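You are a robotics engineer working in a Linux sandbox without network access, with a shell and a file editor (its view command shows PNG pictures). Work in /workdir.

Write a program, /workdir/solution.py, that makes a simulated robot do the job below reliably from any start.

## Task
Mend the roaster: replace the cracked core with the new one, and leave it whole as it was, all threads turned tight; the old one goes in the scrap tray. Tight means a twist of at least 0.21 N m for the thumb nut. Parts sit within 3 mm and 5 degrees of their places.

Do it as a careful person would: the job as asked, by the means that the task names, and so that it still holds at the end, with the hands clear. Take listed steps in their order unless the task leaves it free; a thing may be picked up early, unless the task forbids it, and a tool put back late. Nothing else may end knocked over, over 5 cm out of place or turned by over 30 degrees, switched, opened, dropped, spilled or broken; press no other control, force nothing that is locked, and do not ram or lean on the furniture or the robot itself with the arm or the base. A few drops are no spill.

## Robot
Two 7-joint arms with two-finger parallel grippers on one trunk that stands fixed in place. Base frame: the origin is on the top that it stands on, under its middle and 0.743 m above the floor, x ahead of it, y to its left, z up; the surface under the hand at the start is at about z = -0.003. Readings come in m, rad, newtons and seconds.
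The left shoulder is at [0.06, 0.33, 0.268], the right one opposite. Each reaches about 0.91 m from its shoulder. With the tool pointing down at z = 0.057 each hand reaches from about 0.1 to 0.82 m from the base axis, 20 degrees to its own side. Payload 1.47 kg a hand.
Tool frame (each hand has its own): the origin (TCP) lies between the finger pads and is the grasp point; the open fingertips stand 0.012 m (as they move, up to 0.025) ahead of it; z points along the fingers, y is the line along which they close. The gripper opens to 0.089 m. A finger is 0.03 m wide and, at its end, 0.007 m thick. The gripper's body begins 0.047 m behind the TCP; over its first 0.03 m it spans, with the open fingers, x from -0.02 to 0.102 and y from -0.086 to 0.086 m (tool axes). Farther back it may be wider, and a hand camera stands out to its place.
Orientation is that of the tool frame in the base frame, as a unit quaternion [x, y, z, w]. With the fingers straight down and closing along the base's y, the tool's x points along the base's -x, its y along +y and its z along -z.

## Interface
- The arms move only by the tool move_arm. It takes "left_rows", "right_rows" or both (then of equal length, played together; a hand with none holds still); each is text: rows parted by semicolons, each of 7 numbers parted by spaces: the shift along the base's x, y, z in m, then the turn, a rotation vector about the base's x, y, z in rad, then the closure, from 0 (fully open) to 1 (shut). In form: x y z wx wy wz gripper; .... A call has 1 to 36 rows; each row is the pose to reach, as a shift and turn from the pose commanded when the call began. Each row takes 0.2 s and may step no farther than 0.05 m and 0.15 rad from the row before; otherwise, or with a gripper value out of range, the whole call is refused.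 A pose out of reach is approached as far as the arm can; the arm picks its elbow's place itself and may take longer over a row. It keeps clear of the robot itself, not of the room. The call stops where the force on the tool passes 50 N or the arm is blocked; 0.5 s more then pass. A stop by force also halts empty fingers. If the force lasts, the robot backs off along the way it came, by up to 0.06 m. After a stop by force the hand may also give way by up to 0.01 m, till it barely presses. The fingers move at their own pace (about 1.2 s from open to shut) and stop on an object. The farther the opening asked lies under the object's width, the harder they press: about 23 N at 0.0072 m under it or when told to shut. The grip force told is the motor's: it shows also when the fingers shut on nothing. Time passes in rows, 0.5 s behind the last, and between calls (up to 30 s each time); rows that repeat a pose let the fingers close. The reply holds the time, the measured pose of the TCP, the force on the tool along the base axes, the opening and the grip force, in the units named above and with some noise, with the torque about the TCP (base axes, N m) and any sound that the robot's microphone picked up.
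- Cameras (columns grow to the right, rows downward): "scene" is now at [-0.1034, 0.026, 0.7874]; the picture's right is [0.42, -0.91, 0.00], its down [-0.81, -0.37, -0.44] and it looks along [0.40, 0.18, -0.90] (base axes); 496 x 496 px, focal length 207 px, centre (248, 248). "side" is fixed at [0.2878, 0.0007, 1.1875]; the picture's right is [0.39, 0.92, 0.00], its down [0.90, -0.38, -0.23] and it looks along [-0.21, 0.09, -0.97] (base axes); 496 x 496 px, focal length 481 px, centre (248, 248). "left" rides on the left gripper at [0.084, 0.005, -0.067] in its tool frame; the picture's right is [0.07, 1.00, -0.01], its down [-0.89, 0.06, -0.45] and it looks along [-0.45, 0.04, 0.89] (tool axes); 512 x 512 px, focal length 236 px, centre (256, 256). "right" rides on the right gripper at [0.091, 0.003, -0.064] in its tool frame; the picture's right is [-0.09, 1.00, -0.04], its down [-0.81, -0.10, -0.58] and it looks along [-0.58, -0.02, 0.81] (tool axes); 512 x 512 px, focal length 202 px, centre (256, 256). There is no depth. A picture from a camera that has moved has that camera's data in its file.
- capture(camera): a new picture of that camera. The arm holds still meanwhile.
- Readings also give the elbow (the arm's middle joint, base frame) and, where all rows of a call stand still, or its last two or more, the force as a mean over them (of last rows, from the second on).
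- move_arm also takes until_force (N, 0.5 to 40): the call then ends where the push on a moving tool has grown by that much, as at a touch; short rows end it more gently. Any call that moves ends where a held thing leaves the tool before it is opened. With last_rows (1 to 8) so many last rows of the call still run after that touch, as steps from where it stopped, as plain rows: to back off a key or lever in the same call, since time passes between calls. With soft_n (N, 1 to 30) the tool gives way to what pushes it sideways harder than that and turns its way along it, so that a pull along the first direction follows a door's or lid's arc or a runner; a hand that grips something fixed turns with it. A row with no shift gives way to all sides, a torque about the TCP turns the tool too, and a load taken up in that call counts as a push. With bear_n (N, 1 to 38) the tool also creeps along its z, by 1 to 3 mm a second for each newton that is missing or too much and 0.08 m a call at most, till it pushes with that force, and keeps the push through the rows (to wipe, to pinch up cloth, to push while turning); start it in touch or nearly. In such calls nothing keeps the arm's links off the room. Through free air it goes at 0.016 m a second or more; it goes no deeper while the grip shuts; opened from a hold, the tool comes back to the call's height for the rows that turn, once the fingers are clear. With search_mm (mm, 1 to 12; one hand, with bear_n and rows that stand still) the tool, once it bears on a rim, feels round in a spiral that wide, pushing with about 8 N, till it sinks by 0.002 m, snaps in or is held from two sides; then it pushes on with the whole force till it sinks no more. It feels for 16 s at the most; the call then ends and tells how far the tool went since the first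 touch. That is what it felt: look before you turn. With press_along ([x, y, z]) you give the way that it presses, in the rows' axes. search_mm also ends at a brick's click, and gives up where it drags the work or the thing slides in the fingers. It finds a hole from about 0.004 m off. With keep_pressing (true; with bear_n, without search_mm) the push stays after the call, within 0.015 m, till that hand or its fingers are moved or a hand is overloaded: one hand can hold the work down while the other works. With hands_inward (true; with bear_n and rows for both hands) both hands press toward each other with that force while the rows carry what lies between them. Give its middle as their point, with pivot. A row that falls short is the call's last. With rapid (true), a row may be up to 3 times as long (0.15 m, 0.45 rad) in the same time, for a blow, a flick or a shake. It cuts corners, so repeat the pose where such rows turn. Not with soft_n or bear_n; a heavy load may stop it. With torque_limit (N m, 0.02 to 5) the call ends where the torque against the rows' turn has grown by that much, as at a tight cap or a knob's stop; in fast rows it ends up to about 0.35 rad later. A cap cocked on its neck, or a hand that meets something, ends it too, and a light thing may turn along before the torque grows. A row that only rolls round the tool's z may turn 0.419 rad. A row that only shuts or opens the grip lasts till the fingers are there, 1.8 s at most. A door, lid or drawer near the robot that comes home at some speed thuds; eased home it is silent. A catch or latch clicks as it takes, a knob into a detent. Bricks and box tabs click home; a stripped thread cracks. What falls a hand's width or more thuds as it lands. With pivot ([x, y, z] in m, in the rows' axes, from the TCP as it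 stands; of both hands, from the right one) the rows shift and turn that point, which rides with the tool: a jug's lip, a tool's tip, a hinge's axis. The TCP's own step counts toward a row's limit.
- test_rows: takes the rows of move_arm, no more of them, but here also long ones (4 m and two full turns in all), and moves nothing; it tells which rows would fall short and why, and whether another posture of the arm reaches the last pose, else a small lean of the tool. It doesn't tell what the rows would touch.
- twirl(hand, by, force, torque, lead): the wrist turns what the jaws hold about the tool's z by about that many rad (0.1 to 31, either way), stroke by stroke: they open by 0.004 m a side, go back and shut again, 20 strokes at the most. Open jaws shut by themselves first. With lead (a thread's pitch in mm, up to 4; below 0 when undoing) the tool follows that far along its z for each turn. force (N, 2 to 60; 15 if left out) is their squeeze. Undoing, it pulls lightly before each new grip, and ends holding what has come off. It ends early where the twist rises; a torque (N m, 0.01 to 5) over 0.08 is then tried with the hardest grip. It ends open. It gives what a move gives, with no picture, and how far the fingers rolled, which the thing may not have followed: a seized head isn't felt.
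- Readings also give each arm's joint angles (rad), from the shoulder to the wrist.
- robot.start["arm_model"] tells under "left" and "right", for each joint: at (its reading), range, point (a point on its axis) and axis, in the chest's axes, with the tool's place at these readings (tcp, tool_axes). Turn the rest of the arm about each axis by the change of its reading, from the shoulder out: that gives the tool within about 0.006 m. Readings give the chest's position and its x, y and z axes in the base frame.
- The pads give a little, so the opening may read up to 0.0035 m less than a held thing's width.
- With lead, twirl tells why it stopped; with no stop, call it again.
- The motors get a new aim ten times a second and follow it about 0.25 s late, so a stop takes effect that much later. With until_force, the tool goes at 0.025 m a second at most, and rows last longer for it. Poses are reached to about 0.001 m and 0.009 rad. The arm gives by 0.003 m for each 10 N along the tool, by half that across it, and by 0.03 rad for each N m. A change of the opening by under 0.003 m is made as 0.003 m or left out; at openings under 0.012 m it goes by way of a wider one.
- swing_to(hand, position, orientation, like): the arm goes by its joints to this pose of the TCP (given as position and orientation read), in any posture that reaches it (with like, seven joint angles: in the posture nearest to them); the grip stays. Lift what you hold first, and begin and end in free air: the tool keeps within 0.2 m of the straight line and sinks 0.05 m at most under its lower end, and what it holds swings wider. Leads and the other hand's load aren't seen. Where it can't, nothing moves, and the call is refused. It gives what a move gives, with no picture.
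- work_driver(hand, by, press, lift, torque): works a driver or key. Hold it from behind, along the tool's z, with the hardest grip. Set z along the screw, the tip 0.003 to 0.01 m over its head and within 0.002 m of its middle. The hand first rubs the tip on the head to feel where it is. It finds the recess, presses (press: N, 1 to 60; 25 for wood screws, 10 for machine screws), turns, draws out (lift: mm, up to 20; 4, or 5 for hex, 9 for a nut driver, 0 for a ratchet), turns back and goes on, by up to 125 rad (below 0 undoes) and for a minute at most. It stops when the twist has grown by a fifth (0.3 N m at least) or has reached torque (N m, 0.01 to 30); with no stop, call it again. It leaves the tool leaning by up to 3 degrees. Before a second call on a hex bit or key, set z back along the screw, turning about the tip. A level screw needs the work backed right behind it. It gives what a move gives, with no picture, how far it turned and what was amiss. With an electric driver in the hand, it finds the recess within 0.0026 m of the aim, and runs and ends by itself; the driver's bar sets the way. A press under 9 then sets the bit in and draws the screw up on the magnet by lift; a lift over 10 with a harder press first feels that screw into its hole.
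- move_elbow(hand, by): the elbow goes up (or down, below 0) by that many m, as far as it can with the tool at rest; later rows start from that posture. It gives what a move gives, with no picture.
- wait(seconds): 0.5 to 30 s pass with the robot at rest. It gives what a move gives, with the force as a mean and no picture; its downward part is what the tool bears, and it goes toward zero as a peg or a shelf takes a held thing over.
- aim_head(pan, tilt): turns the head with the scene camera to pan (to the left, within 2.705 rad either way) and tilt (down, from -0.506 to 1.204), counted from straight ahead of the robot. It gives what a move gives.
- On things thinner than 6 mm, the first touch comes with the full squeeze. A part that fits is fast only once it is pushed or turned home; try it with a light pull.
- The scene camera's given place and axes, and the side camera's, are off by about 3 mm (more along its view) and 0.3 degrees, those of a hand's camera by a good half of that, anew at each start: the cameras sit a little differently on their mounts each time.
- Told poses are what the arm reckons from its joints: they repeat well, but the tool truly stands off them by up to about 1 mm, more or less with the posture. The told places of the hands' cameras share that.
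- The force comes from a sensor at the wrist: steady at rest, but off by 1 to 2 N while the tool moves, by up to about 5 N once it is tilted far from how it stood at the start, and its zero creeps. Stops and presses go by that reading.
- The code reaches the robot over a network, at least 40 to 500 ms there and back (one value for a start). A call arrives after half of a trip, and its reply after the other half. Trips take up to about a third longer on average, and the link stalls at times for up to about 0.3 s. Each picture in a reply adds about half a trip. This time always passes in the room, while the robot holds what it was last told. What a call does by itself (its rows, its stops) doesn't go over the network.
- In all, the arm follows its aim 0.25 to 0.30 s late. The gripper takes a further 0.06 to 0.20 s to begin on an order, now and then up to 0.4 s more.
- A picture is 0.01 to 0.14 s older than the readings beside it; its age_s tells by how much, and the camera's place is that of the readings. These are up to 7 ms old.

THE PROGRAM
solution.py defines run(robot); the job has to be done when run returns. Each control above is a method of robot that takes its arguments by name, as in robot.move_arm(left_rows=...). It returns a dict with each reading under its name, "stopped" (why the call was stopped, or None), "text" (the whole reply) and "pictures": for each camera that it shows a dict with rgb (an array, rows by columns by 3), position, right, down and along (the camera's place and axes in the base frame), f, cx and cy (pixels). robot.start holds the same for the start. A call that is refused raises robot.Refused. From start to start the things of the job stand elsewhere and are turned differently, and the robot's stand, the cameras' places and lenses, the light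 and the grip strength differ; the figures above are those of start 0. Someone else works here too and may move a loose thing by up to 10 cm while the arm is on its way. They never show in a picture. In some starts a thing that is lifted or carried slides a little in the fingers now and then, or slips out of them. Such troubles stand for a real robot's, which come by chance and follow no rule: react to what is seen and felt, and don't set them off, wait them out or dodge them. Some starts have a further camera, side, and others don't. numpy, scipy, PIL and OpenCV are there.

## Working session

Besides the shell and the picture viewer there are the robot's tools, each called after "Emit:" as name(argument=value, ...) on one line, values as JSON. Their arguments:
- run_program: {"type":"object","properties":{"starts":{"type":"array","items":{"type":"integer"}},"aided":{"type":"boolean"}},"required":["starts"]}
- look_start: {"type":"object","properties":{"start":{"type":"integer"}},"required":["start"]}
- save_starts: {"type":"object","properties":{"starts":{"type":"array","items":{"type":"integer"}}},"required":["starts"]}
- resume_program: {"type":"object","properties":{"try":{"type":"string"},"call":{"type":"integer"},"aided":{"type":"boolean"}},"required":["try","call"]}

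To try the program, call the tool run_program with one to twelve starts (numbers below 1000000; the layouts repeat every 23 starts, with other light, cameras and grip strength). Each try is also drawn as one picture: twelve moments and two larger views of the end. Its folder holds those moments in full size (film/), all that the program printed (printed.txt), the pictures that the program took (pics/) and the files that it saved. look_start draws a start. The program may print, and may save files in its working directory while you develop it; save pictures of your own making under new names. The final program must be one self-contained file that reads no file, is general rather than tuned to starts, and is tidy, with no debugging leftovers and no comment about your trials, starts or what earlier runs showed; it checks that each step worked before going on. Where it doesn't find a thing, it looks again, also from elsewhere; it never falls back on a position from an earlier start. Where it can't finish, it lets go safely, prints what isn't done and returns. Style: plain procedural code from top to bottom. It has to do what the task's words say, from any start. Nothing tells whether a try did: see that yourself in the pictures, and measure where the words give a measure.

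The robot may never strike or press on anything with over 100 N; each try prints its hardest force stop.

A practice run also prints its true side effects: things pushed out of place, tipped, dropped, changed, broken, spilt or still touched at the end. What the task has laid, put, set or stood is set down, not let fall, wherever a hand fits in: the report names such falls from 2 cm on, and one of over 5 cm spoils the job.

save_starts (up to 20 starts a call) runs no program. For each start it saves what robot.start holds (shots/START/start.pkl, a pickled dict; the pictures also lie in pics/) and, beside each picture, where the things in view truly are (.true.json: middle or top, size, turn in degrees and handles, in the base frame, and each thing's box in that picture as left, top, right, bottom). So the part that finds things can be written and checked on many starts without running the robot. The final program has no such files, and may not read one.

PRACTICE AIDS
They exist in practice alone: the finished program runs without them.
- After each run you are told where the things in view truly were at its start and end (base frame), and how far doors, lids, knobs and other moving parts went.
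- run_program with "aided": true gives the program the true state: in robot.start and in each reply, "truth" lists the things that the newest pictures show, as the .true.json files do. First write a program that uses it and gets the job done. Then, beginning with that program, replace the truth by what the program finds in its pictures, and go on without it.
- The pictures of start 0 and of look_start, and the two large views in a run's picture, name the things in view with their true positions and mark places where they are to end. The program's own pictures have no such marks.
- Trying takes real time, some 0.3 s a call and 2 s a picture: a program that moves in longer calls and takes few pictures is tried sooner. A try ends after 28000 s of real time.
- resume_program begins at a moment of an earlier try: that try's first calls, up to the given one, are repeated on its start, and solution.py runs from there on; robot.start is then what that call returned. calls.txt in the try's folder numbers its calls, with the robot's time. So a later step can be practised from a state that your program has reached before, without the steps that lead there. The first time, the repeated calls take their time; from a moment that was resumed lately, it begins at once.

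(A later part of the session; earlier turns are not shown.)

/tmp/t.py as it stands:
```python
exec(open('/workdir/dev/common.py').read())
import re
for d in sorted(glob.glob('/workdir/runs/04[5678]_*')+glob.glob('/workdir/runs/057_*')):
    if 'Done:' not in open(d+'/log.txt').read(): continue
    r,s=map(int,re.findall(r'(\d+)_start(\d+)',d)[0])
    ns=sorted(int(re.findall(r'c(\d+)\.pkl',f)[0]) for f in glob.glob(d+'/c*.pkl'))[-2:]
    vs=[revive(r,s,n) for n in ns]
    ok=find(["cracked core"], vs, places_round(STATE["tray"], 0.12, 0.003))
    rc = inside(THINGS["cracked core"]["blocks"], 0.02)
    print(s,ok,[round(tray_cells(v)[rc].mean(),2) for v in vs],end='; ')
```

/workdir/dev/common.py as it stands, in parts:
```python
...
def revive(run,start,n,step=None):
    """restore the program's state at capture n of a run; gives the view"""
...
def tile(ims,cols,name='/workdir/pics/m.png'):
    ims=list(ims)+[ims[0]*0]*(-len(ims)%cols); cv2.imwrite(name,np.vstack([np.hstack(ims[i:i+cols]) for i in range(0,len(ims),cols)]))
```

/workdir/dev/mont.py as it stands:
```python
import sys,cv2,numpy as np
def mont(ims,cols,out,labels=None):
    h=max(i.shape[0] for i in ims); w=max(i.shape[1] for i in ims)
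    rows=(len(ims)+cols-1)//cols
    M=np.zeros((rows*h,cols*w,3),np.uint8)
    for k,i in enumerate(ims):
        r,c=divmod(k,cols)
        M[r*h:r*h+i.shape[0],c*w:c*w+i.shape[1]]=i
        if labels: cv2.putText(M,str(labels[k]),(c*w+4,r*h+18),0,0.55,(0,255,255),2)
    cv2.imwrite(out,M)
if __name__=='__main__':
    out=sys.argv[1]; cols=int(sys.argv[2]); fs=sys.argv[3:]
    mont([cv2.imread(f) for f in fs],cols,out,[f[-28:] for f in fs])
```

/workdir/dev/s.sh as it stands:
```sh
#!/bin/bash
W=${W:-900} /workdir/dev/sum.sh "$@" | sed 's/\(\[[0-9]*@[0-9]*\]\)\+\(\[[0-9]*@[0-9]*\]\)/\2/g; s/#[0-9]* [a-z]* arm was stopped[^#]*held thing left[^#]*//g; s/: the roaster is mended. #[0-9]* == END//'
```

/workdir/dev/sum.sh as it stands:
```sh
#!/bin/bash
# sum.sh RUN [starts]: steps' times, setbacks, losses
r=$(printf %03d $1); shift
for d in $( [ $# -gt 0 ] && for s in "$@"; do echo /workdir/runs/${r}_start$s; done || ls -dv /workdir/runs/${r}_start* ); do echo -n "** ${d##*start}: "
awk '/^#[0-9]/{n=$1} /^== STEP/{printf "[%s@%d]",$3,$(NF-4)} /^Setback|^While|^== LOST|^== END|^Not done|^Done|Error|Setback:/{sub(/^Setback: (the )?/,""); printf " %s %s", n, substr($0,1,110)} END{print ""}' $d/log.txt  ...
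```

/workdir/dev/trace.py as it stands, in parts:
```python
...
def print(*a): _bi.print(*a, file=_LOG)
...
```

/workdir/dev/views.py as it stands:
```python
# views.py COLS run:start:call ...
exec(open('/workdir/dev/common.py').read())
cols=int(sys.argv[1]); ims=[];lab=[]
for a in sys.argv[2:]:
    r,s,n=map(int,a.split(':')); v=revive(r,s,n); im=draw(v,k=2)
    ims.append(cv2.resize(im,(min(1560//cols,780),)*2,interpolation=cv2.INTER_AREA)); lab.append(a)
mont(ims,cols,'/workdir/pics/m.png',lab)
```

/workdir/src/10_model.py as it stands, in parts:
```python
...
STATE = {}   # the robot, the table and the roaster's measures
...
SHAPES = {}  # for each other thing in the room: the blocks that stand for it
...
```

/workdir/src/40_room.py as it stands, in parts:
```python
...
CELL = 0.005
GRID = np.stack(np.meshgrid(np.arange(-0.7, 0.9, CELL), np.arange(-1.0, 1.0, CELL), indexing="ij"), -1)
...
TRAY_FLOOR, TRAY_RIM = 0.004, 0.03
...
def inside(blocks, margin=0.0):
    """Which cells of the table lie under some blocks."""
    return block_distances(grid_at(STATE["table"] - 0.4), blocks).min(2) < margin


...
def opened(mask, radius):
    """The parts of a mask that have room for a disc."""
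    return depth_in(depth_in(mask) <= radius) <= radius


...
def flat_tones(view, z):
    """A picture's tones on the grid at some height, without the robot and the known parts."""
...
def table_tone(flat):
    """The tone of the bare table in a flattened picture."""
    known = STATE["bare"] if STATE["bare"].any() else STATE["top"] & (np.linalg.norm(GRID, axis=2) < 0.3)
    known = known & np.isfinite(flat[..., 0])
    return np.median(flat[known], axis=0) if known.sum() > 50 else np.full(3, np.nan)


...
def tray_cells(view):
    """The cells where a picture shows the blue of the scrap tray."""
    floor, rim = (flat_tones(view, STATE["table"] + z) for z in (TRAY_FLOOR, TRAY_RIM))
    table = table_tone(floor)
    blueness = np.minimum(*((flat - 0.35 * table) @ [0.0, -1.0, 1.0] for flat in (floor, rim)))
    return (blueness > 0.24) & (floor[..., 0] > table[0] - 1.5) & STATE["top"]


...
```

Emit:
run_program(starts=[102,103,104,105,106,107,108,109,110,111,112,113])

```text
start 102: the program ran to its end; ended at 856 s after 582 calls; force stops 0; side effects: none; picture: runs/058_start102/film.png
truly, at the start (base frame, m): roaster base middle [0.224, 0.136, 0.093], turned -75.0 degrees; new core middle [0.177, 0.573, 0.063], turned -95.0 degrees; roaster jacket middle [0.23, 0.138, 0.113], turned -75.0 degrees; clamp yoke middle [0.23, 0.138, 0.169], turned -75.0 degrees; roaster lid middle [0.23, 0.138, 0.207], turned -75.0 degrees; thumb nut middle [0.211, 0.211, 0.183], turned -75.0 degrees; thumb nut middle [0.249, 0.065, 0.183], turned -75.0 degrees; scrap tray top [0.174, -0.168, 0.003], turned -109.0 degrees; leaflet middle [0.502, 0.209, 0.122], turned -104.0 degrees
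truly, at the end (base frame, m): roaster base middle [0.223, 0.137, 0.093], turned -76.0 degrees; new core middle [0.23, 0.139, 0.093], turned -142.0 degrees; roaster jacket middle [0.23, 0.139, 0.113], turned -77.0 degrees; clamp yoke middle [0.229, 0.139, 0.169], turned -76.0 degrees; roaster lid middle [0.229, 0.139, 0.207], turned -98.0 degrees; thumb nut middle [0.211, 0.212, 0.183], turned 33.0 degrees; thumb nut middle [0.248, 0.066, 0.183], turned 172.0 degrees; cracked core middle [0.178, -0.171, 0.067], turned -144.0 degrees; scrap tray top [0.174, -0.168, 0.003], turned -109.0 degrees; scrap tray middle [0.174, -0.168, 0.015], turned -109.0 degrees; leaflet middle [0.502, 0.209, 0.122], turned -104.0 degrees

start 103: the program ran to its end; ended at 1250 s after 718 calls; force stops 0; side effects: none; picture: runs/058_start103/film.png
truly, at the start (base frame, m): roaster base middle [0.168, -0.117, 0.087], turned -81.0 degrees; new core middle [0.02, 0.17, 0.056], turned -105.0 degrees; roaster jacket middle [0.174, -0.116, 0.108], turned -81.0 degrees; clamp yoke middle [0.174, -0.116, 0.165], turned -81.0 degrees; roaster lid middle [0.174, -0.116, 0.203], turned -81.0 degrees; thumb nut middle [0.162, -0.04, 0.179], turned -81.0 degrees; thumb nut middle [0.186, -0.192, 0.179], turned -81.0 degrees; scrap tray top [0.083, -0.517, -0.005], turned -91.0 degrees; leaflet middle [0.451, -0.188, 0.131], turned -102.0 degrees
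truly, at the end (base frame, m): roaster base middle [0.169, -0.121, 0.087], turned -77.0 degrees; new core middle [0.176, -0.12, 0.087], turned 179.0 degrees; roaster jacket middle [0.176, -0.12, 0.108], turned -55.0 degrees; clamp yoke middle [0.176, -0.119, 0.165], turned -78.0 degrees; roaster lid middle [0.175, -0.12, 0.203], turned -56.0 degrees; thumb nut middle [0.159, -0.045, 0.179], turned 82.0 degrees; thumb nut middle [0.192, -0.194, 0.179], turned 90.0 degrees; cracked core middle [0.084, -0.515, 0.06], turned 144.0 degrees; scrap tray top [0.083, -0.517, -0.005], turned -91.0 degrees; scrap tray middle [0.083, -0.517, 0.006], turned -91.0 degrees; leaflet middle [0.451, -0.188, 0.131], turned -102.0 degrees

start 104: the program ran to its end; ended at 804 s after 538 calls; force stops 0; side effects: none; picture: runs/058_start104/film.png
truly, at the start (base frame, m): roaster base middle [0.201, -0.105, 0.093], turned -60.0 degrees; new core middle [0.092, 0.145, 0.061], turned -135.0 degrees; roaster jacket middle [0.206, -0.102, 0.114], turned -60.0 degrees; clamp yoke middle [0.206, -0.102, 0.174], turned -60.0 degrees; roaster lid middle [0.206, -0.102, 0.214], turned -60.0 degrees; thumb nut middle [0.167, -0.033, 0.188], turned -60.0 degrees; thumb nut middle [0.246, -0.171, 0.188], turned -60.0 degrees; scrap tray top [0.14, -0.494, -0.002], turned -91.0 degrees; leaflet middle [0.484, -0.097, 0.131], turned -85.0 degrees
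truly, at the end (base frame, m): roaster base middle [0.201, -0.105, 0.093], turned -61.0 degrees; new core middle [0.207, -0.102, 0.093], turned -179.0 degrees; roaster jacket middle [0.207, -0.101, 0.114], turned 7.0 degrees; clamp yoke middle [0.206, -0.101, 0.174], turned -61.0 degrees; roaster lid middle [0.206, -0.102, 0.214], turned -37.0 degrees; thumb nut middle [0.167, -0.033, 0.188], turned -64.0 degrees; thumb nut middle [0.245, -0.172, 0.188], turned -38.0 degrees; cracked core middle [0.164, -0.499, 0.065], turned -46.0 degrees; scrap tray top [0.14, -0.494, -0.002], turned -91.0 degrees; leaflet middle [0.484, -0.097, 0.131], turned -85.0 degrees; scrap tray middle [0.14, -0.494, 0.009], turned -91.0 degrees

start 105: the program ran to its end; ended at 1142 s after 714 calls; force stops 0; side effects: none; picture: runs/058_start105/film.png
truly, at the start (base frame, m): roaster base middle [0.172, -0.162, 0.091], turned -107.0 degrees; new core middle [0.004, 0.176, 0.06], turned -44.0 degrees; roaster jacket middle [0.178, -0.164, 0.112], turned -107.0 degrees; clamp yoke middle [0.178, -0.164, 0.17], turned -107.0 degrees; roaster lid middle [0.178, -0.164, 0.209], turned -107.0 degrees; thumb nut middle [0.2, -0.09, 0.184], turned -107.0 degrees; thumb nut middle [0.156, -0.238, 0.184], turned -107.0 degrees; scrap tray top [0.126, -0.533, -0.001], turned -89.0 degrees; leaflet middle [0.444, -0.108, 0.123], turned -101.0 degrees
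truly, at the end (base frame, m): roaster base middle [0.172, -0.162, 0.091], turned -107.0 degrees; new core middle [0.178, -0.164, 0.092], turned -39.0 degrees; roaster jacket middle [0.178, -0.164, 0.112], turned -106.0 degrees; clamp yoke middle [0.178, -0.164, 0.17], turned 73.0 degrees; roaster lid middle [0.177, -0.163, 0.209], turned -106.0 degrees; thumb nut middle [0.201, -0.09, 0.184], turned -150.0 degrees; thumb nut middle [0.156, -0.238, 0.184], turned -73.0 degrees; cracked core middle [0.143, -0.535, 0.064], turned -59.0 degrees; scrap tray top [0.126, -0.533, -0.001], turned -89.0 degrees; scrap tray middle [0.126, -0.533, 0.009], turned -89.0 degrees

start 106: the program ran to its end; ended at 872 s after 578 calls; force stops 0; side effects: none; picture: runs/058_start106/film.png
truly, at the start (base frame, m): roaster base middle [0.227, -0.127, 0.093], turned -65.0 degrees; new core middle [0.114, 0.192, 0.062], turned -125.0 degrees; roaster jacket middle [0.232, -0.125, 0.113], turned -65.0 degrees; clamp yoke middle [0.232, -0.125, 0.17], turned -65.0 degrees; roaster lid middle [0.232, -0.125, 0.208], turned -65.0 degrees; thumb nut middle [0.2, -0.056, 0.184], turned -65.0 degrees; thumb nut middle [0.265, -0.193, 0.184], turned -65.0 degrees; scrap tray top [0.18, -0.532, 0.002], turned -72.0 degrees; leaflet middle [0.483, -0.16, 0.13], turned -95.0 degrees; scrap tray middle [0.18, -0.532, 0.012], turned -72.0 degrees
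truly, at the end (base frame, m): roaster base middle [0.227, -0.127, 0.093], turned -65.0 degrees; new core middle [0.233, -0.124, 0.093], turned -138.0 degrees; roaster jacket middle [0.233, -0.124, 0.113], turned -19.0 degrees; clamp yoke middle [0.232, -0.124, 0.17], turned 115.0 degrees; roaster lid middle [0.232, -0.124, 0.208], turned 138.0 degrees; thumb nut middle [0.2, -0.056, 0.184], turned 164.0 degrees; thumb nut middle [0.265, -0.193, 0.184], turned -176.0 degrees; cracked core middle [0.181, -0.531, 0.066], turned -46.0 degrees; scrap tray top [0.18, -0.532, 0.002], turned -72.0 degrees; scrap tray middle [0.18, -0.532, 0.013], turned -72.0 degrees

start 107: the program ran to its end; ended at 1310 s after 798 calls; force stops 0; side effects: none; picture: runs/058_start107/film.png
truly, at the start (base frame, m): roaster base middle [0.147, -0.131, 0.081], turned -83.0 degrees; new core middle [0.142, 0.175, 0.053], turned -111.0 degrees; roaster jacket middle [0.153, -0.13, 0.1], turned -83.0 degrees; clamp yoke middle [0.153, -0.13, 0.153], turned -83.0 degrees; roaster lid middle [0.153, -0.13, 0.188], turned -83.0 degrees; thumb nut middle [0.145, -0.06, 0.166], turned -83.0 degrees; thumb nut middle [0.161, -0.2, 0.166], turned -83.0 degrees; scrap tray top [0.147, -0.546, -0.002], turned -76.0 degrees; leaflet middle [0.399, -0.298, 0.132], turned -88.0 degrees; wire basket middle [0.42, 0.232, 0.05], turned -117.0 degrees; scrap tray middle [0.147, -0.546, 0.009], turned -76.0 degrees
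truly, at the end (base frame, m): roaster base middle [0.147, -0.131, 0.081], turned -84.0 degrees; new core middle [0.152, -0.131, 0.081], turned 174.0 degrees; roaster jacket middle [0.154, -0.131, 0.1], turned -61.0 degrees; clamp yoke middle [0.153, -0.13, 0.153], turned -84.0 degrees; roaster lid middle [0.154, -0.13, 0.188], turned 100.0 degrees; thumb nut middle [0.146, -0.06, 0.166], turned 43.0 degrees; thumb nut middle [0.16, -0.201, 0.166], turned -129.0 degrees; cracked core middle [0.146, -0.546, 0.057], turned -127.0 degrees; scrap tray top [0.147, -0.546, -0.002], turned -76.0 degrees; scrap tray middle [0.147, -0.546, 0.009], turned -76.0 degrees; leaflet middle [0.399, -0.298, 0.132], turned -88.0 degrees

start 108: the program ran to its end; ended at 833 s after 534 calls; force stops 0; side effects: none; picture: runs/058_start108/film.png
truly, at the start (base frame, m): roaster base middle [0.245, 0.204, 0.09], turned -135.0 degrees; new core middle [0.275, 0.465, 0.059], turned -72.0 degrees; roaster jacket middle [0.249, 0.2, 0.111], turned -135.0 degrees; clamp yoke middle [0.249, 0.2, 0.169], turned -135.0 degrees; roaster lid middle [0.249, 0.2, 0.207], turned -135.0 degrees; thumb nut middle [0.304, 0.255, 0.183], turned -135.0 degrees; thumb nut middle [0.195, 0.145, 0.183], turned -135.0 degrees; scrap tray top [0.173, -0.162, -0.002], turned -90.0 degrees
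truly, at the end (base frame, m): roaster base middle [0.244, 0.204, 0.09], turned -134.0 degrees; new core middle [0.275, 0.465, 0.059], turned -72.0 degrees; roaster jacket middle [0.435, -0.199, 0.079], turned 159.0 degrees; clamp yoke middle [0.319, 0.675, -0.001], turned -135.0 degrees; roaster lid middle [0.404, 0.466, 0.013], turned 69.0 degrees; thumb nut middle [0.201, 0.006, 0.002], turned -47.0 degrees; thumb nut middle [0.314, 0.01, 0.002], turned 179.0 degrees; cracked core middle [0.134, 0.076, 0.059], turned 136.0 degrees; scrap tray top [0.173, -0.162, -0.002], turned -90.0 degrees; scrap tray middle [0.173, -0.162, 0.01], turned -90.0 degrees; leaflet middle [0.485, 0.168, 0.117], turned -91.0 degrees

start 109: the program ran to its end; ended at 2668 s after 2334 calls; force stops 0; side effects: none; picture: runs/058_start109/film.png
truly, at the start (base frame, m): roaster base middle [0.108, -0.156, 0.079], turned -106.0 degrees; new core middle [0.152, 0.2, 0.051], turned -59.0 degrees; roaster jacket middle [0.114, -0.158, 0.098], turned -106.0 degrees; clamp yoke middle [0.114, -0.158, 0.151], turned -106.0 degrees; roaster lid middle [0.114, -0.158, 0.185], turned -106.0 degrees; thumb nut middle [0.133, -0.091, 0.163], turned -106.0 degrees; thumb nut middle [0.095, -0.225, 0.163], turned -106.0 degrees; scrap tray top [0.038, -0.561, -0.004], turned -85.0 degrees; leaflet middle [0.363, -0.212, 0.12], turned -107.0 degrees; wire basket middle [0.46, 0.145, 0.048], turned -83.0 degrees
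truly, at the end (base frame, m): roaster base middle [0.098, -0.166, 0.079], turned -111.0 degrees; new core middle [0.104, -0.169, 0.08], turned 47.0 degrees; roaster jacket middle [0.104, -0.167, 0.098], turned -108.0 degrees; clamp yoke middle [0.103, -0.168, 0.15], turned -110.0 degrees; roaster lid middle [0.103, -0.167, 0.185], turned -171.0 degrees; thumb nut middle [0.128, -0.103, 0.163], turned 34.0 degrees; thumb nut middle [0.079, -0.234, 0.163], turned -130.0 degrees; cracked core middle [0.038, -0.559, 0.055], turned 164.0 degrees; scrap tray top [0.038, -0.561, -0.004], turned -85.0 degrees; scrap tray middle [0.038, -0.561, 0.007], turned -85.0 degrees

start 110: the program ran to its end; ended at 902 s after 565 calls; force stops 0; side effects: none; picture: runs/058_start110/film.png
truly, at the start (base frame, m): roaster base middle [0.161, -0.084, 0.079], turned -93.0 degrees; new core middle [0.003, 0.145, 0.051], turned -42.0 degrees; roaster jacket middle [0.167, -0.084, 0.098], turned -93.0 degrees; clamp yoke middle [0.167, -0.084, 0.152], turned -93.0 degrees; roaster lid middle [0.167, -0.084, 0.187], turned -93.0 degrees; thumb nut middle [0.171, -0.013, 0.164], turned -93.0 degrees; thumb nut middle [0.163, -0.155, 0.164], turned -93.0 degrees; scrap tray top [0.158, -0.485, -0.005], turned -89.0 degrees; leaflet middle [0.488, -0.264, 0.117], turned -98.0 degrees; wire basket middle [0.444, 0.278, 0.055], turned -62.0 degrees
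truly, at the end (base frame, m): roaster base middle [0.161, -0.084, 0.079], turned -94.0 degrees; new core middle [0.166, -0.084, 0.08], turned -97.0 degrees; roaster jacket middle [0.167, -0.083, 0.098], turned -5.0 degrees; clamp yoke middle [0.167, -0.084, 0.152], turned -95.0 degrees; roaster lid middle [0.167, -0.085, 0.187], turned -93.0 degrees; thumb nut middle [0.172, -0.014, 0.164], turned -71.0 degrees; thumb nut middle [0.161, -0.155, 0.164], turned -107.0 degrees; cracked core middle [0.185, -0.489, 0.055], turned 68.0 degrees; scrap tray top [0.158, -0.485, -0.005], turned -89.0 degrees; scrap tray middle [0.158, -0.485, 0.005], turned -89.0 degrees

start 111: the program ran to its end; ended at 845 s after 587 calls; force stops 0; side effects: none; picture: runs/058_start111/film.png
truly, at the start (base frame, m): roaster base middle [0.185, -0.119, 0.081], turned -107.0 degrees; new core middle [0.039, 0.171, 0.053], turned -131.0 degrees; roaster jacket middle [0.19, -0.121, 0.1], turned -107.0 degrees; clamp yoke middle [0.19, -0.121, 0.153], turned -107.0 degrees; roaster lid middle [0.19, -0.121, 0.188], turned -107.0 degrees; thumb nut middle [0.21, -0.053, 0.166], turned -107.0 degrees; thumb nut middle [0.17, -0.188, 0.166], turned -107.0 degrees; scrap tray top [0.156, -0.528, -0.002], turned -75.0 degrees; leaflet middle [0.467, -0.215, 0.129], turned -78.0 degrees; scrap tray middle [0.156, -0.528, 0.008], turned -75.0 degrees; wire basket middle [0.477, 0.273, 0.053], turned -88.0 degrees
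truly, at the end (base frame, m): roaster base middle [0.185, -0.121, 0.081], turned -106.0 degrees; new core middle [0.191, -0.123, 0.082], turned 124.0 degrees; roaster jacket middle [0.19, -0.122, 0.1], turned -39.0 degrees; clamp yoke middle [0.19, -0.123, 0.153], turned -107.0 degrees; roaster lid middle [0.191, -0.122, 0.188], turned 119.0 degrees; thumb nut middle [0.21, -0.055, 0.166], turned 78.0 degrees; thumb nut middle [0.171, -0.191, 0.166], turned 66.0 degrees; cracked core middle [0.158, -0.527, 0.057], turned -158.0 degrees; scrap tray top [0.156, -0.528, -0.002], turned -75.0 degrees; scrap tray middle [0.156, -0.528, 0.008], turned -75.0 degrees; leaflet middle [0.467, -0.215, 0.129], turned -78.0 degrees; wire basket middle [0.477, 0.273, 0.053], turned -88.0 degrees

start 112: the program ran to its end; ended at 1149 s after 743 calls; force stops 0; side effects: none; picture: runs/058_start112/film.png
truly, at the start (base frame, m): roaster base middle [0.18, 0.146, 0.085], turned -85.0 degrees; new core middle [0.137, 0.46, 0.058], turned -90.0 degrees; roaster jacket middle [0.185, 0.147, 0.104], turned -85.0 degrees; clamp yoke middle [0.185, 0.147, 0.156], turned -85.0 degrees; roaster lid middle [0.185, 0.147, 0.19], turned -85.0 degrees; thumb nut middle [0.179, 0.216, 0.168], turned -85.0 degrees; thumb nut middle [0.191, 0.078, 0.168], turned -85.0 degrees; scrap tray top [0.203, -0.19, 0.003], turned -101.0 degrees; wire basket middle [0.531, 0.622, 0.058], turned -94.0 degrees; leaflet middle [0.494, 0.109, 0.136], turned -105.0 degrees
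truly, at the end (base frame, m): roaster base middle [0.178, 0.147, 0.085], turned -84.0 degrees; new core middle [0.183, 0.147, 0.086], turned 147.0 degrees; roaster jacket middle [0.184, 0.147, 0.104], turned -84.0 degrees; clamp yoke middle [0.184, 0.148, 0.156], turned -84.0 degrees; roaster lid middle [0.185, 0.147, 0.19], turned 28.0 degrees; thumb nut middle [0.176, 0.216, 0.168], turned -33.0 degrees; thumb nut middle [0.191, 0.078, 0.168], turned 97.0 degrees; cracked core middle [0.201, -0.201, 0.062], turned -66.0 degrees; scrap tray top [0.203, -0.19, 0.003], turned -101.0 degrees; scrap tray middle [0.203, -0.19, 0.015], turned -101.0 degrees; wire basket middle [0.531, 0.622, 0.058], turned -94.0 degrees; leaflet middle [0.494, 0.109, 0.136], turned -105.0 degrees

start 113: the program ran to its end; ended at 2009 s after 1321 calls; force stops 0; side effects: none; picture: runs/058_start113/film.png
truly, at the start (base frame, m): roaster base middle [0.104, -0.157, 0.085], turned 84.0 degrees; new core middle [0.135, -0.451, 0.058], turned 118.0 degrees; roaster jacket middle [0.098, -0.156, 0.104], turned 84.0 degrees; clamp yoke middle [0.098, -0.156, 0.156], turned 84.0 degrees; roaster lid middle [0.098, -0.156, 0.191], turned 84.0 degrees; thumb nut middle [0.091, -0.226, 0.169], turned 84.0 degrees; thumb nut middle [0.105, -0.087, 0.169], turned 84.0 degrees; scrap tray top [0.058, 0.184, 0.003], turned 99.0 degrees
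truly, at the end (base frame, m): roaster base middle [0.101, -0.16, 0.085], turned 81.0 degrees; new core middle [0.095, -0.158, 0.086], turned -145.0 degrees; roaster jacket middle [0.094, -0.159, 0.104], turned 148.0 degrees; clamp yoke middle [0.095, -0.16, 0.156], turned 80.0 degrees; roaster lid middle [0.095, -0.158, 0.191], turned -119.0 degrees; thumb nut middle [0.084, -0.228, 0.169], turned 86.0 degrees; thumb nut middle [0.106, -0.09, 0.169], turned -154.0 degrees; cracked core middle [0.067, 0.164, 0.061], turned 179.0 degrees; scrap tray top [0.058, 0.184, 0.003], turned 99.0 degrees; scrap tray middle [0.058, 0.184, 0.013], turned 99.0 degrees; leaflet middle [-0.251, -0.187, 0.138], turned 79.0 degrees; wire basket middle [-0.301, -0.576, 0.056], turned 95.0 degrees
```

```bash
cd /workdir; dev/s.sh 58
```

```text
** 102: [15@814] #582 Done t 856.3
** 103: [9@654] #357 == LOST first nut [0.296,0.001,0.065] [][10@821] #451 == LOST second nut [0.127,0.05,0.149] [] #463 == LOST second nut [0.192,-0.124,0.199] [][15@1187] #717 Done t 1249.8
** 104: [15@750] #538 Done t 804.1
** 105: [8@583] #346 == LOST yoke [0.335,-0.455,-0.006] [][15@1093] #714 Done t 1142.2
** 106: [8@462] #283 == LOST yoke [0.265,0.16,-0.002] [][15@819] #578 Done t 872.0
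** 107: [15@1247] #798 Done t 1309.7
** 108: [5@353] #534 Not done: put the cracked core in the scrap tray; fit the new core; fit the jacket; fit the yoke; fit the firs #534 == END t 833.3
** 109: [10@1004] #1173 second nut does not sit right.[13@2554] #2246 left arm finds no clear route to the second nut.[15@2624] #2334 Done t 2668.1
** 110: [15@836] #565 Done t 902.1
** 111: [15@793] #587 Done t 844.9
** 112: [15@1094] #743 Done t 1149.3
** 113: [8@1123] #761 yoke has slid in the fingers.[15@1953] #1321 Done t 2008.8
```

```bash
cd /workdir && awk '/== STEP 5/,0' runs/058_start108/log.txt | grep -E "plan|find|LOST|Setback" | head -24 | cut -c1-150; awk '/== STEP 5/,0' runs/058_start108/log.txt | sed -n 18,62p | cut -c1-150
```

```text
  plan left seated room 0.025 lean 0.00 stroke 0.0 [0.249,0.2,0.024]
  plan left tray room 0.025 lean 0.00 stroke -0.0 [0.175,-0.165,-0.001]
  plan right None room 0.025
  plan left tray room 0.025 lean 0.00 stroke -0.0 [0.172,-0.16,-0.003]
  plan right None room 0.025
  plan left tray room 0.025 lean 0.00 stroke -0.0 [0.175,-0.16,-0.003]
  plan right None room 0.025
  plan left tray room 0.025 lean 0.00 stroke -0.0 [0.172,-0.16,-0.003]
  plan right None room 0.025
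  plan left tray room 0.025 lean 0.00 stroke -0.0 [0.175,-0.16,-0.003]
  plan right None room 0.025
  plan left tray room 0.025 lean 0.00 stroke -0.0 [0.175,-0.16,-0.003]
   find second nut False  
  plan right None room 0.025
  plan left tray room 0.025 lean 0.00 stroke -0.0 [0.175,-0.16,-0.003]
   find second nut False  
  plan right None room 0.025
  plan left tray room 0.025 lean 0.00 stroke -0.0 [0.172,-0.16,-0.003]
   find second nut False  
  plan right None room 0.025
  plan left tray room 0.025 lean 0.00 stroke -0.0 [0.177,-0.163,-0.003]
   find second nut False  
  plan right None room 0.025
  plan left tray room 0.025 lean 0.00 stroke -0.0 [0.177,-0.162,-0.003]
#223 373.4 swing r [0.4602,-0.3039,0.3715] y2.53 F[-0.4,-0.2,-0.3] Mz-0.03 g0.0889/0 q[1.45,-0.62,-0.98,1.86,-0.5,1.65,-1.99] dq0.03   
#224 376.3 swing l [0.1751,-0.1651,0.2097] y-0.39 F[0.1,0.,-3.3] Mz-0.01 g0.0626/23 q[0.75,0.18,0.63,1.92,-0.12,1.09,1.05] dq0.07    
#225 376.3 captu l   
   fit first nut loose 0.88 d[0.,0.,0.] 
   fit second nut loose 0.86 d[0.,0.,0.] 
  plan right None room 0.025
#226 379.3 swing l [0.1754,-0.1647,0.3396] y-0.39 F[0.2,-0.2,-3.5] Mz-0.01 g0.0626/22 q[0.75,0.13,0.64,1.59,-0.08,1.45,1.01] dq0.02    
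#227 381.1 swing l [0.4437,0.1951,0.4922] y0.71 F[0.1,-0.2,-3.5] Mz0.0 g0.0626/22 q[0.2,-0.09,0.12,1.37,0.01,1.87,1.04] dq0.13    
#228 383.5 swing r [0.1756,-0.0895,0.2702] y-2.36 F[-0.4,-0.3,-0.2] Mz-0.03 g0.0889/0 q[1.72,-0.84,-0.43,2.53,-0.33,1.41,-2.45] dq0.03   
#229 383.5 captu r   
#230 385.2 move_ r [0.2462,-0.1604,0.2702] y-2.36 F[-0.5,-0.2,-0.2] Mz-0.02 g0.0889/0   
#231 385.2 captu r   
  plan left tray room 0.025 lean 0.00 stroke -0.0 [0.172,-0.16,-0.003]
#232 387.9 swing r [0.3784,-0.3696,0.3819] y-2.86 F[-0.5,-0.5,-0.5] Mz-0.03 g0.0889/0 q[1.5,-1.12,-0.74,1.99,-0.74,2.01,-2.67] dq0.03   
#233 389.4 swing l [0.1724,-0.1605,0.3367] y-0.39 F[-0.3,0.1,-3.4] Mz0.0 g0.0626/22 q[0.73,0.11,0.66,1.62,-0.07,1.44,1.] dq0.12    
#234 390.6 swing l [0.1727,-0.1609,0.206] y-0.39 F[0.,0.,-3.4] Mz0.0 g0.0626/23 q[0.84,0.15,0.53,1.94,-0.09,1.07,1.02] dq0.01    
#235 390.6 captu l   
   fit first nut loose 0.88 d[0.,0.,0.] 
   fit second nut loose 0.80 d[0.,0.,0.] 
  plan right None room 0.025
#236 392.8 swing l [0.3685,0.1237,0.4415] y0.44 F[-0.1,0.,-3.3] Mz-0.01 g0.0626/23 q[0.52,-0.29,0.05,1.72,0.02,1.71,1.02] dq0.02    
#237 395.1 swing r [0.1749,-0.0846,0.2701] y-2.36 F[0.,-0.3,0.1] Mz-0.01 g0.0889/0 q[1.8,-0.84,-0.48,2.52,-0.36,1.42,-2.41] dq0.03   
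#238 395.1 captu r   
#239 396.8 move_ r [0.2461,-0.1558,0.2699] y-2.36 F[-0.3,0.,-0.4] Mz-0.02 g0.0889/0   
#240 396.8 captu r   
  plan left tray room 0.025 lean 0.00 stroke -0.0 [0.175,-0.16,-0.003]
#241 399.7 swing r [0.4746,-0.3032,0.235] y-2.83 F[-0.4,-0.3,-0.1] Mz-0.01 g0.0889/0 q[1.72,-1.07,-1.18,2.13,-0.95,1.6,-2.63] dq0.04   
#242 401.3 swing l [0.175,-0.1601,0.2066] y-0.78 F[0.,0.2,-3.3] Mz0.01 g0.0626/23 q[0.9,0.14,0.46,1.95,-0.08,1.07,0.62] dq0.01    
#243 401.3 captu l   
   fit first nut loose 0.87 d[0.,0.,0.] 
   fit second nut loose 0.88 d[0.,0.,0.] 
  plan right None room 0.025
#244 403.6 swing l [0.1756,-0.16,0.3363] y-0.78 F[0.2,-0.2,-3.5] Mz-0.01 g0.0626/23 q[0.89,0.1,0.48,1.63,-0.05,1.43,0.6] dq0.01    
#245 405.2 swing l [0.4804,0.1889,0.5209] y0.31 F[-0.1,-0.2,-3.5] Mz0.01 g0.0626/23 q[0.32,0.13,0.01,1.,-0.,2.01,0.63] dq0.12    
#246 407.5 swing r [0.1758,-0.0838,0.2704] y-2.36 F[-0.4,-0.1,-0.2] Mz-0.02 g0.0889/0 q[1.88,-0.88,-0.54,2.51,-0.41,1.44,-2.36] dq0.04   
#247 407.5 captu r   
#248 409.9 move_ r [0.2458,-0.1541,0.2702] y-2.36 F[-0.5,-0.1,-0.4] Mz-0.02 g0.0889/0   
#249 409.9 captu r   
  plan left tray room 0.025 lean 0.00 stroke -0.0 [0.172,-0.16,-0.003]
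#250 411.8 swing r [0.4398,-0.2931,0.2493] y-2.85 F[-0.4,0.,-0.4] Mz-0.02 g0.0889/0 q[1.64,-1.05,-1.08,2.21,-0.86,1.6,-2.58] dq0.04   
#251 413.5 swing l [0.172,-0.1606,0.3365] y-0.39 F[0.,0.1,-3.3] Mz-0.01 g0.0626/23 q[0.89,0.1,0.49,1.62,-0.05,1.43,0.99] dq0.06    
#252 414.8 swing l [0.172,-0.161,0.2063] y-0.39 F[0.,0.2,-3.5] Mz0.0 g0.0626/23 q[0.88,0.15,0.49,1.94,-0.09,1.07,1.02] dq0.04    
#253 414.8 captu l   
   fit first nut loose 0.89 d[0.,0.,0.] 
   fit second nut loose 0.80 d[0.,0.,0.] 
```

```bash
cd /workdir && python3 /tmp/t.py 58:108:{225,229,235,243}; python3 dev/views.py 4 58:108:{225,229,235,243}
```

```text
56 True [np.float64(0.22), np.float64(0.19)]; 70 True [np.float64(0.26), np.float64(0.24)]; 75 True [np.float64(0.24), np.float64(0.22)]; 77 True [np.float64(0.24), np.float64(0.21)]; 80 True [np.float64(0.23), np.float64(0.2)]; 81 True [np.float64(0.22), np.float64(0.18)]; 83 True [np.float64(0.22), np.float64(0.17)]; 88 True [np.float64(0.26), np.float64(0.22)]; 74 True [np.float64(0.23), np.float64(0.24)]; 82 True [np.float64(0.14), np.float64(0.09)]; 101 True [np.float64(0.18), np.float64(0.13)]; 
```

View /workdir/pics/m.png

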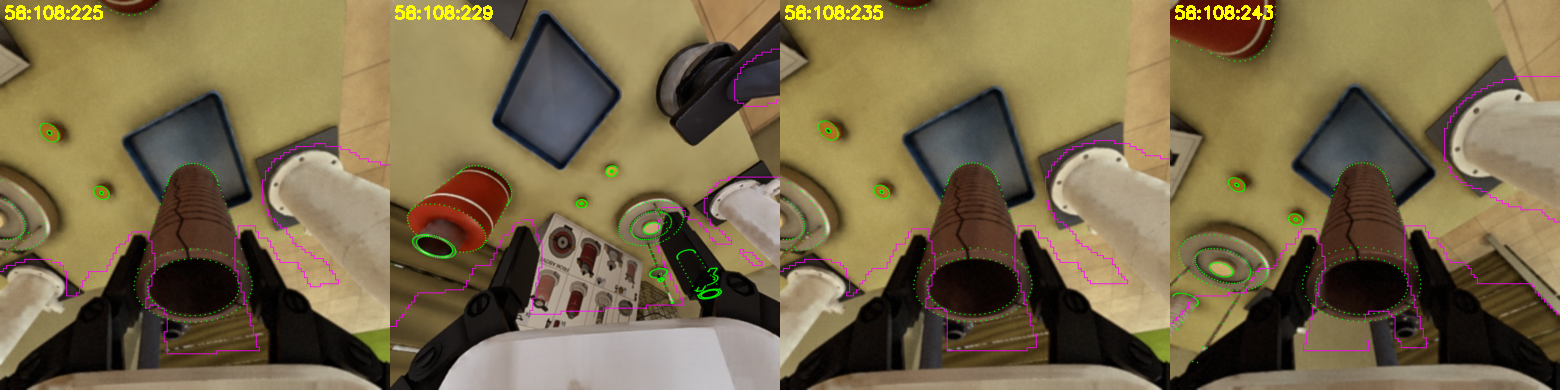

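```bash
cd /workdir && cat > dev/t_tray.py <<'EOF'
exec(open('/workdir/dev/common.py').read())
ims=[]
for a in sys.argv[1:]:
    r,s,n=map(int,a.split(':')); v=revive(r,s,n)
    floor, rim = (flat_tones(v, STATE["table"] + z) for z in (TRAY_FLOOR, TRAY_RIM))
    table = table_tone(floor); o=a
    blueness = np.minimum(*((flat - 0.35 * table) @ [0.0, -1.0, 1.0] for flat in (floor, rim)))
    m=inside(SHAPES['tray'],-0.015); blue=tray_cells(v)
    o+=f" {table.round(2)} {np.nanpercentile(blueness[m],[10,50,90]).round(2)} vis {np.isfinite(blueness[m]).mean():.2f}"
    pieces = ndimage.label(opened(blue, 0.008))[0]
    for piece in 1 + np.argsort(-np.bincount(pieces.ravel())[1:])[:1]:
        cells = GRID[pieces == piece].astype(np.float32)
        middle, size, turn = cv2.minAreaRect(cells)
        o+=f' | {np.round(middle,3)} {np.round(size,3)} {len(cells)*CELL**2/np.prod(size):.2f}'
    print(o)
    im=np.zeros(m.shape+(3,),np.uint8); im[np.isfinite(blueness)]=(120,120,120); im[~STATE['top']]//=2; im[blue]=(255,100,0); im[m&~inside(SHAPES['tray'],-0.02)]=(0,255,0)
    c=np.round((STATE['tray'][:2]-GRID[0,0])/CELL).astype(int); ims.append(cv2.resize(im[c[0]-30:c[0]+30,c[1]-30:c[1]+30],None,fx=4,fy=4,interpolation=0))
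tile(ims,min(6,len(ims)))
EOF
python3 dev/t_tray.py 58:108:{225,229,235,243}
```

```text
58:108:225 [ 4.9   0.11 -0.55] [0.11 0.31 0.44] vis 0.57 | [ 0.215 -0.165] [0.15 0.09] 0.79
58:108:229 [ 4.91  0.11 -0.46] [0.24 0.36 0.42] vis 1.00 | [ 0.172 -0.16 ] [0.175 0.15 ] 0.90
58:108:235 [ 4.93  0.11 -0.55] [0.1  0.31 0.45] vis 0.56 | [ 0.217 -0.165] [0.085 0.15 ] 0.83
58:108:243 [ 4.84  0.11 -0.55] [0.09 0.31 0.44] vis 0.58 | [ 0.213 -0.165] [0.15  0.095] 0.68
```

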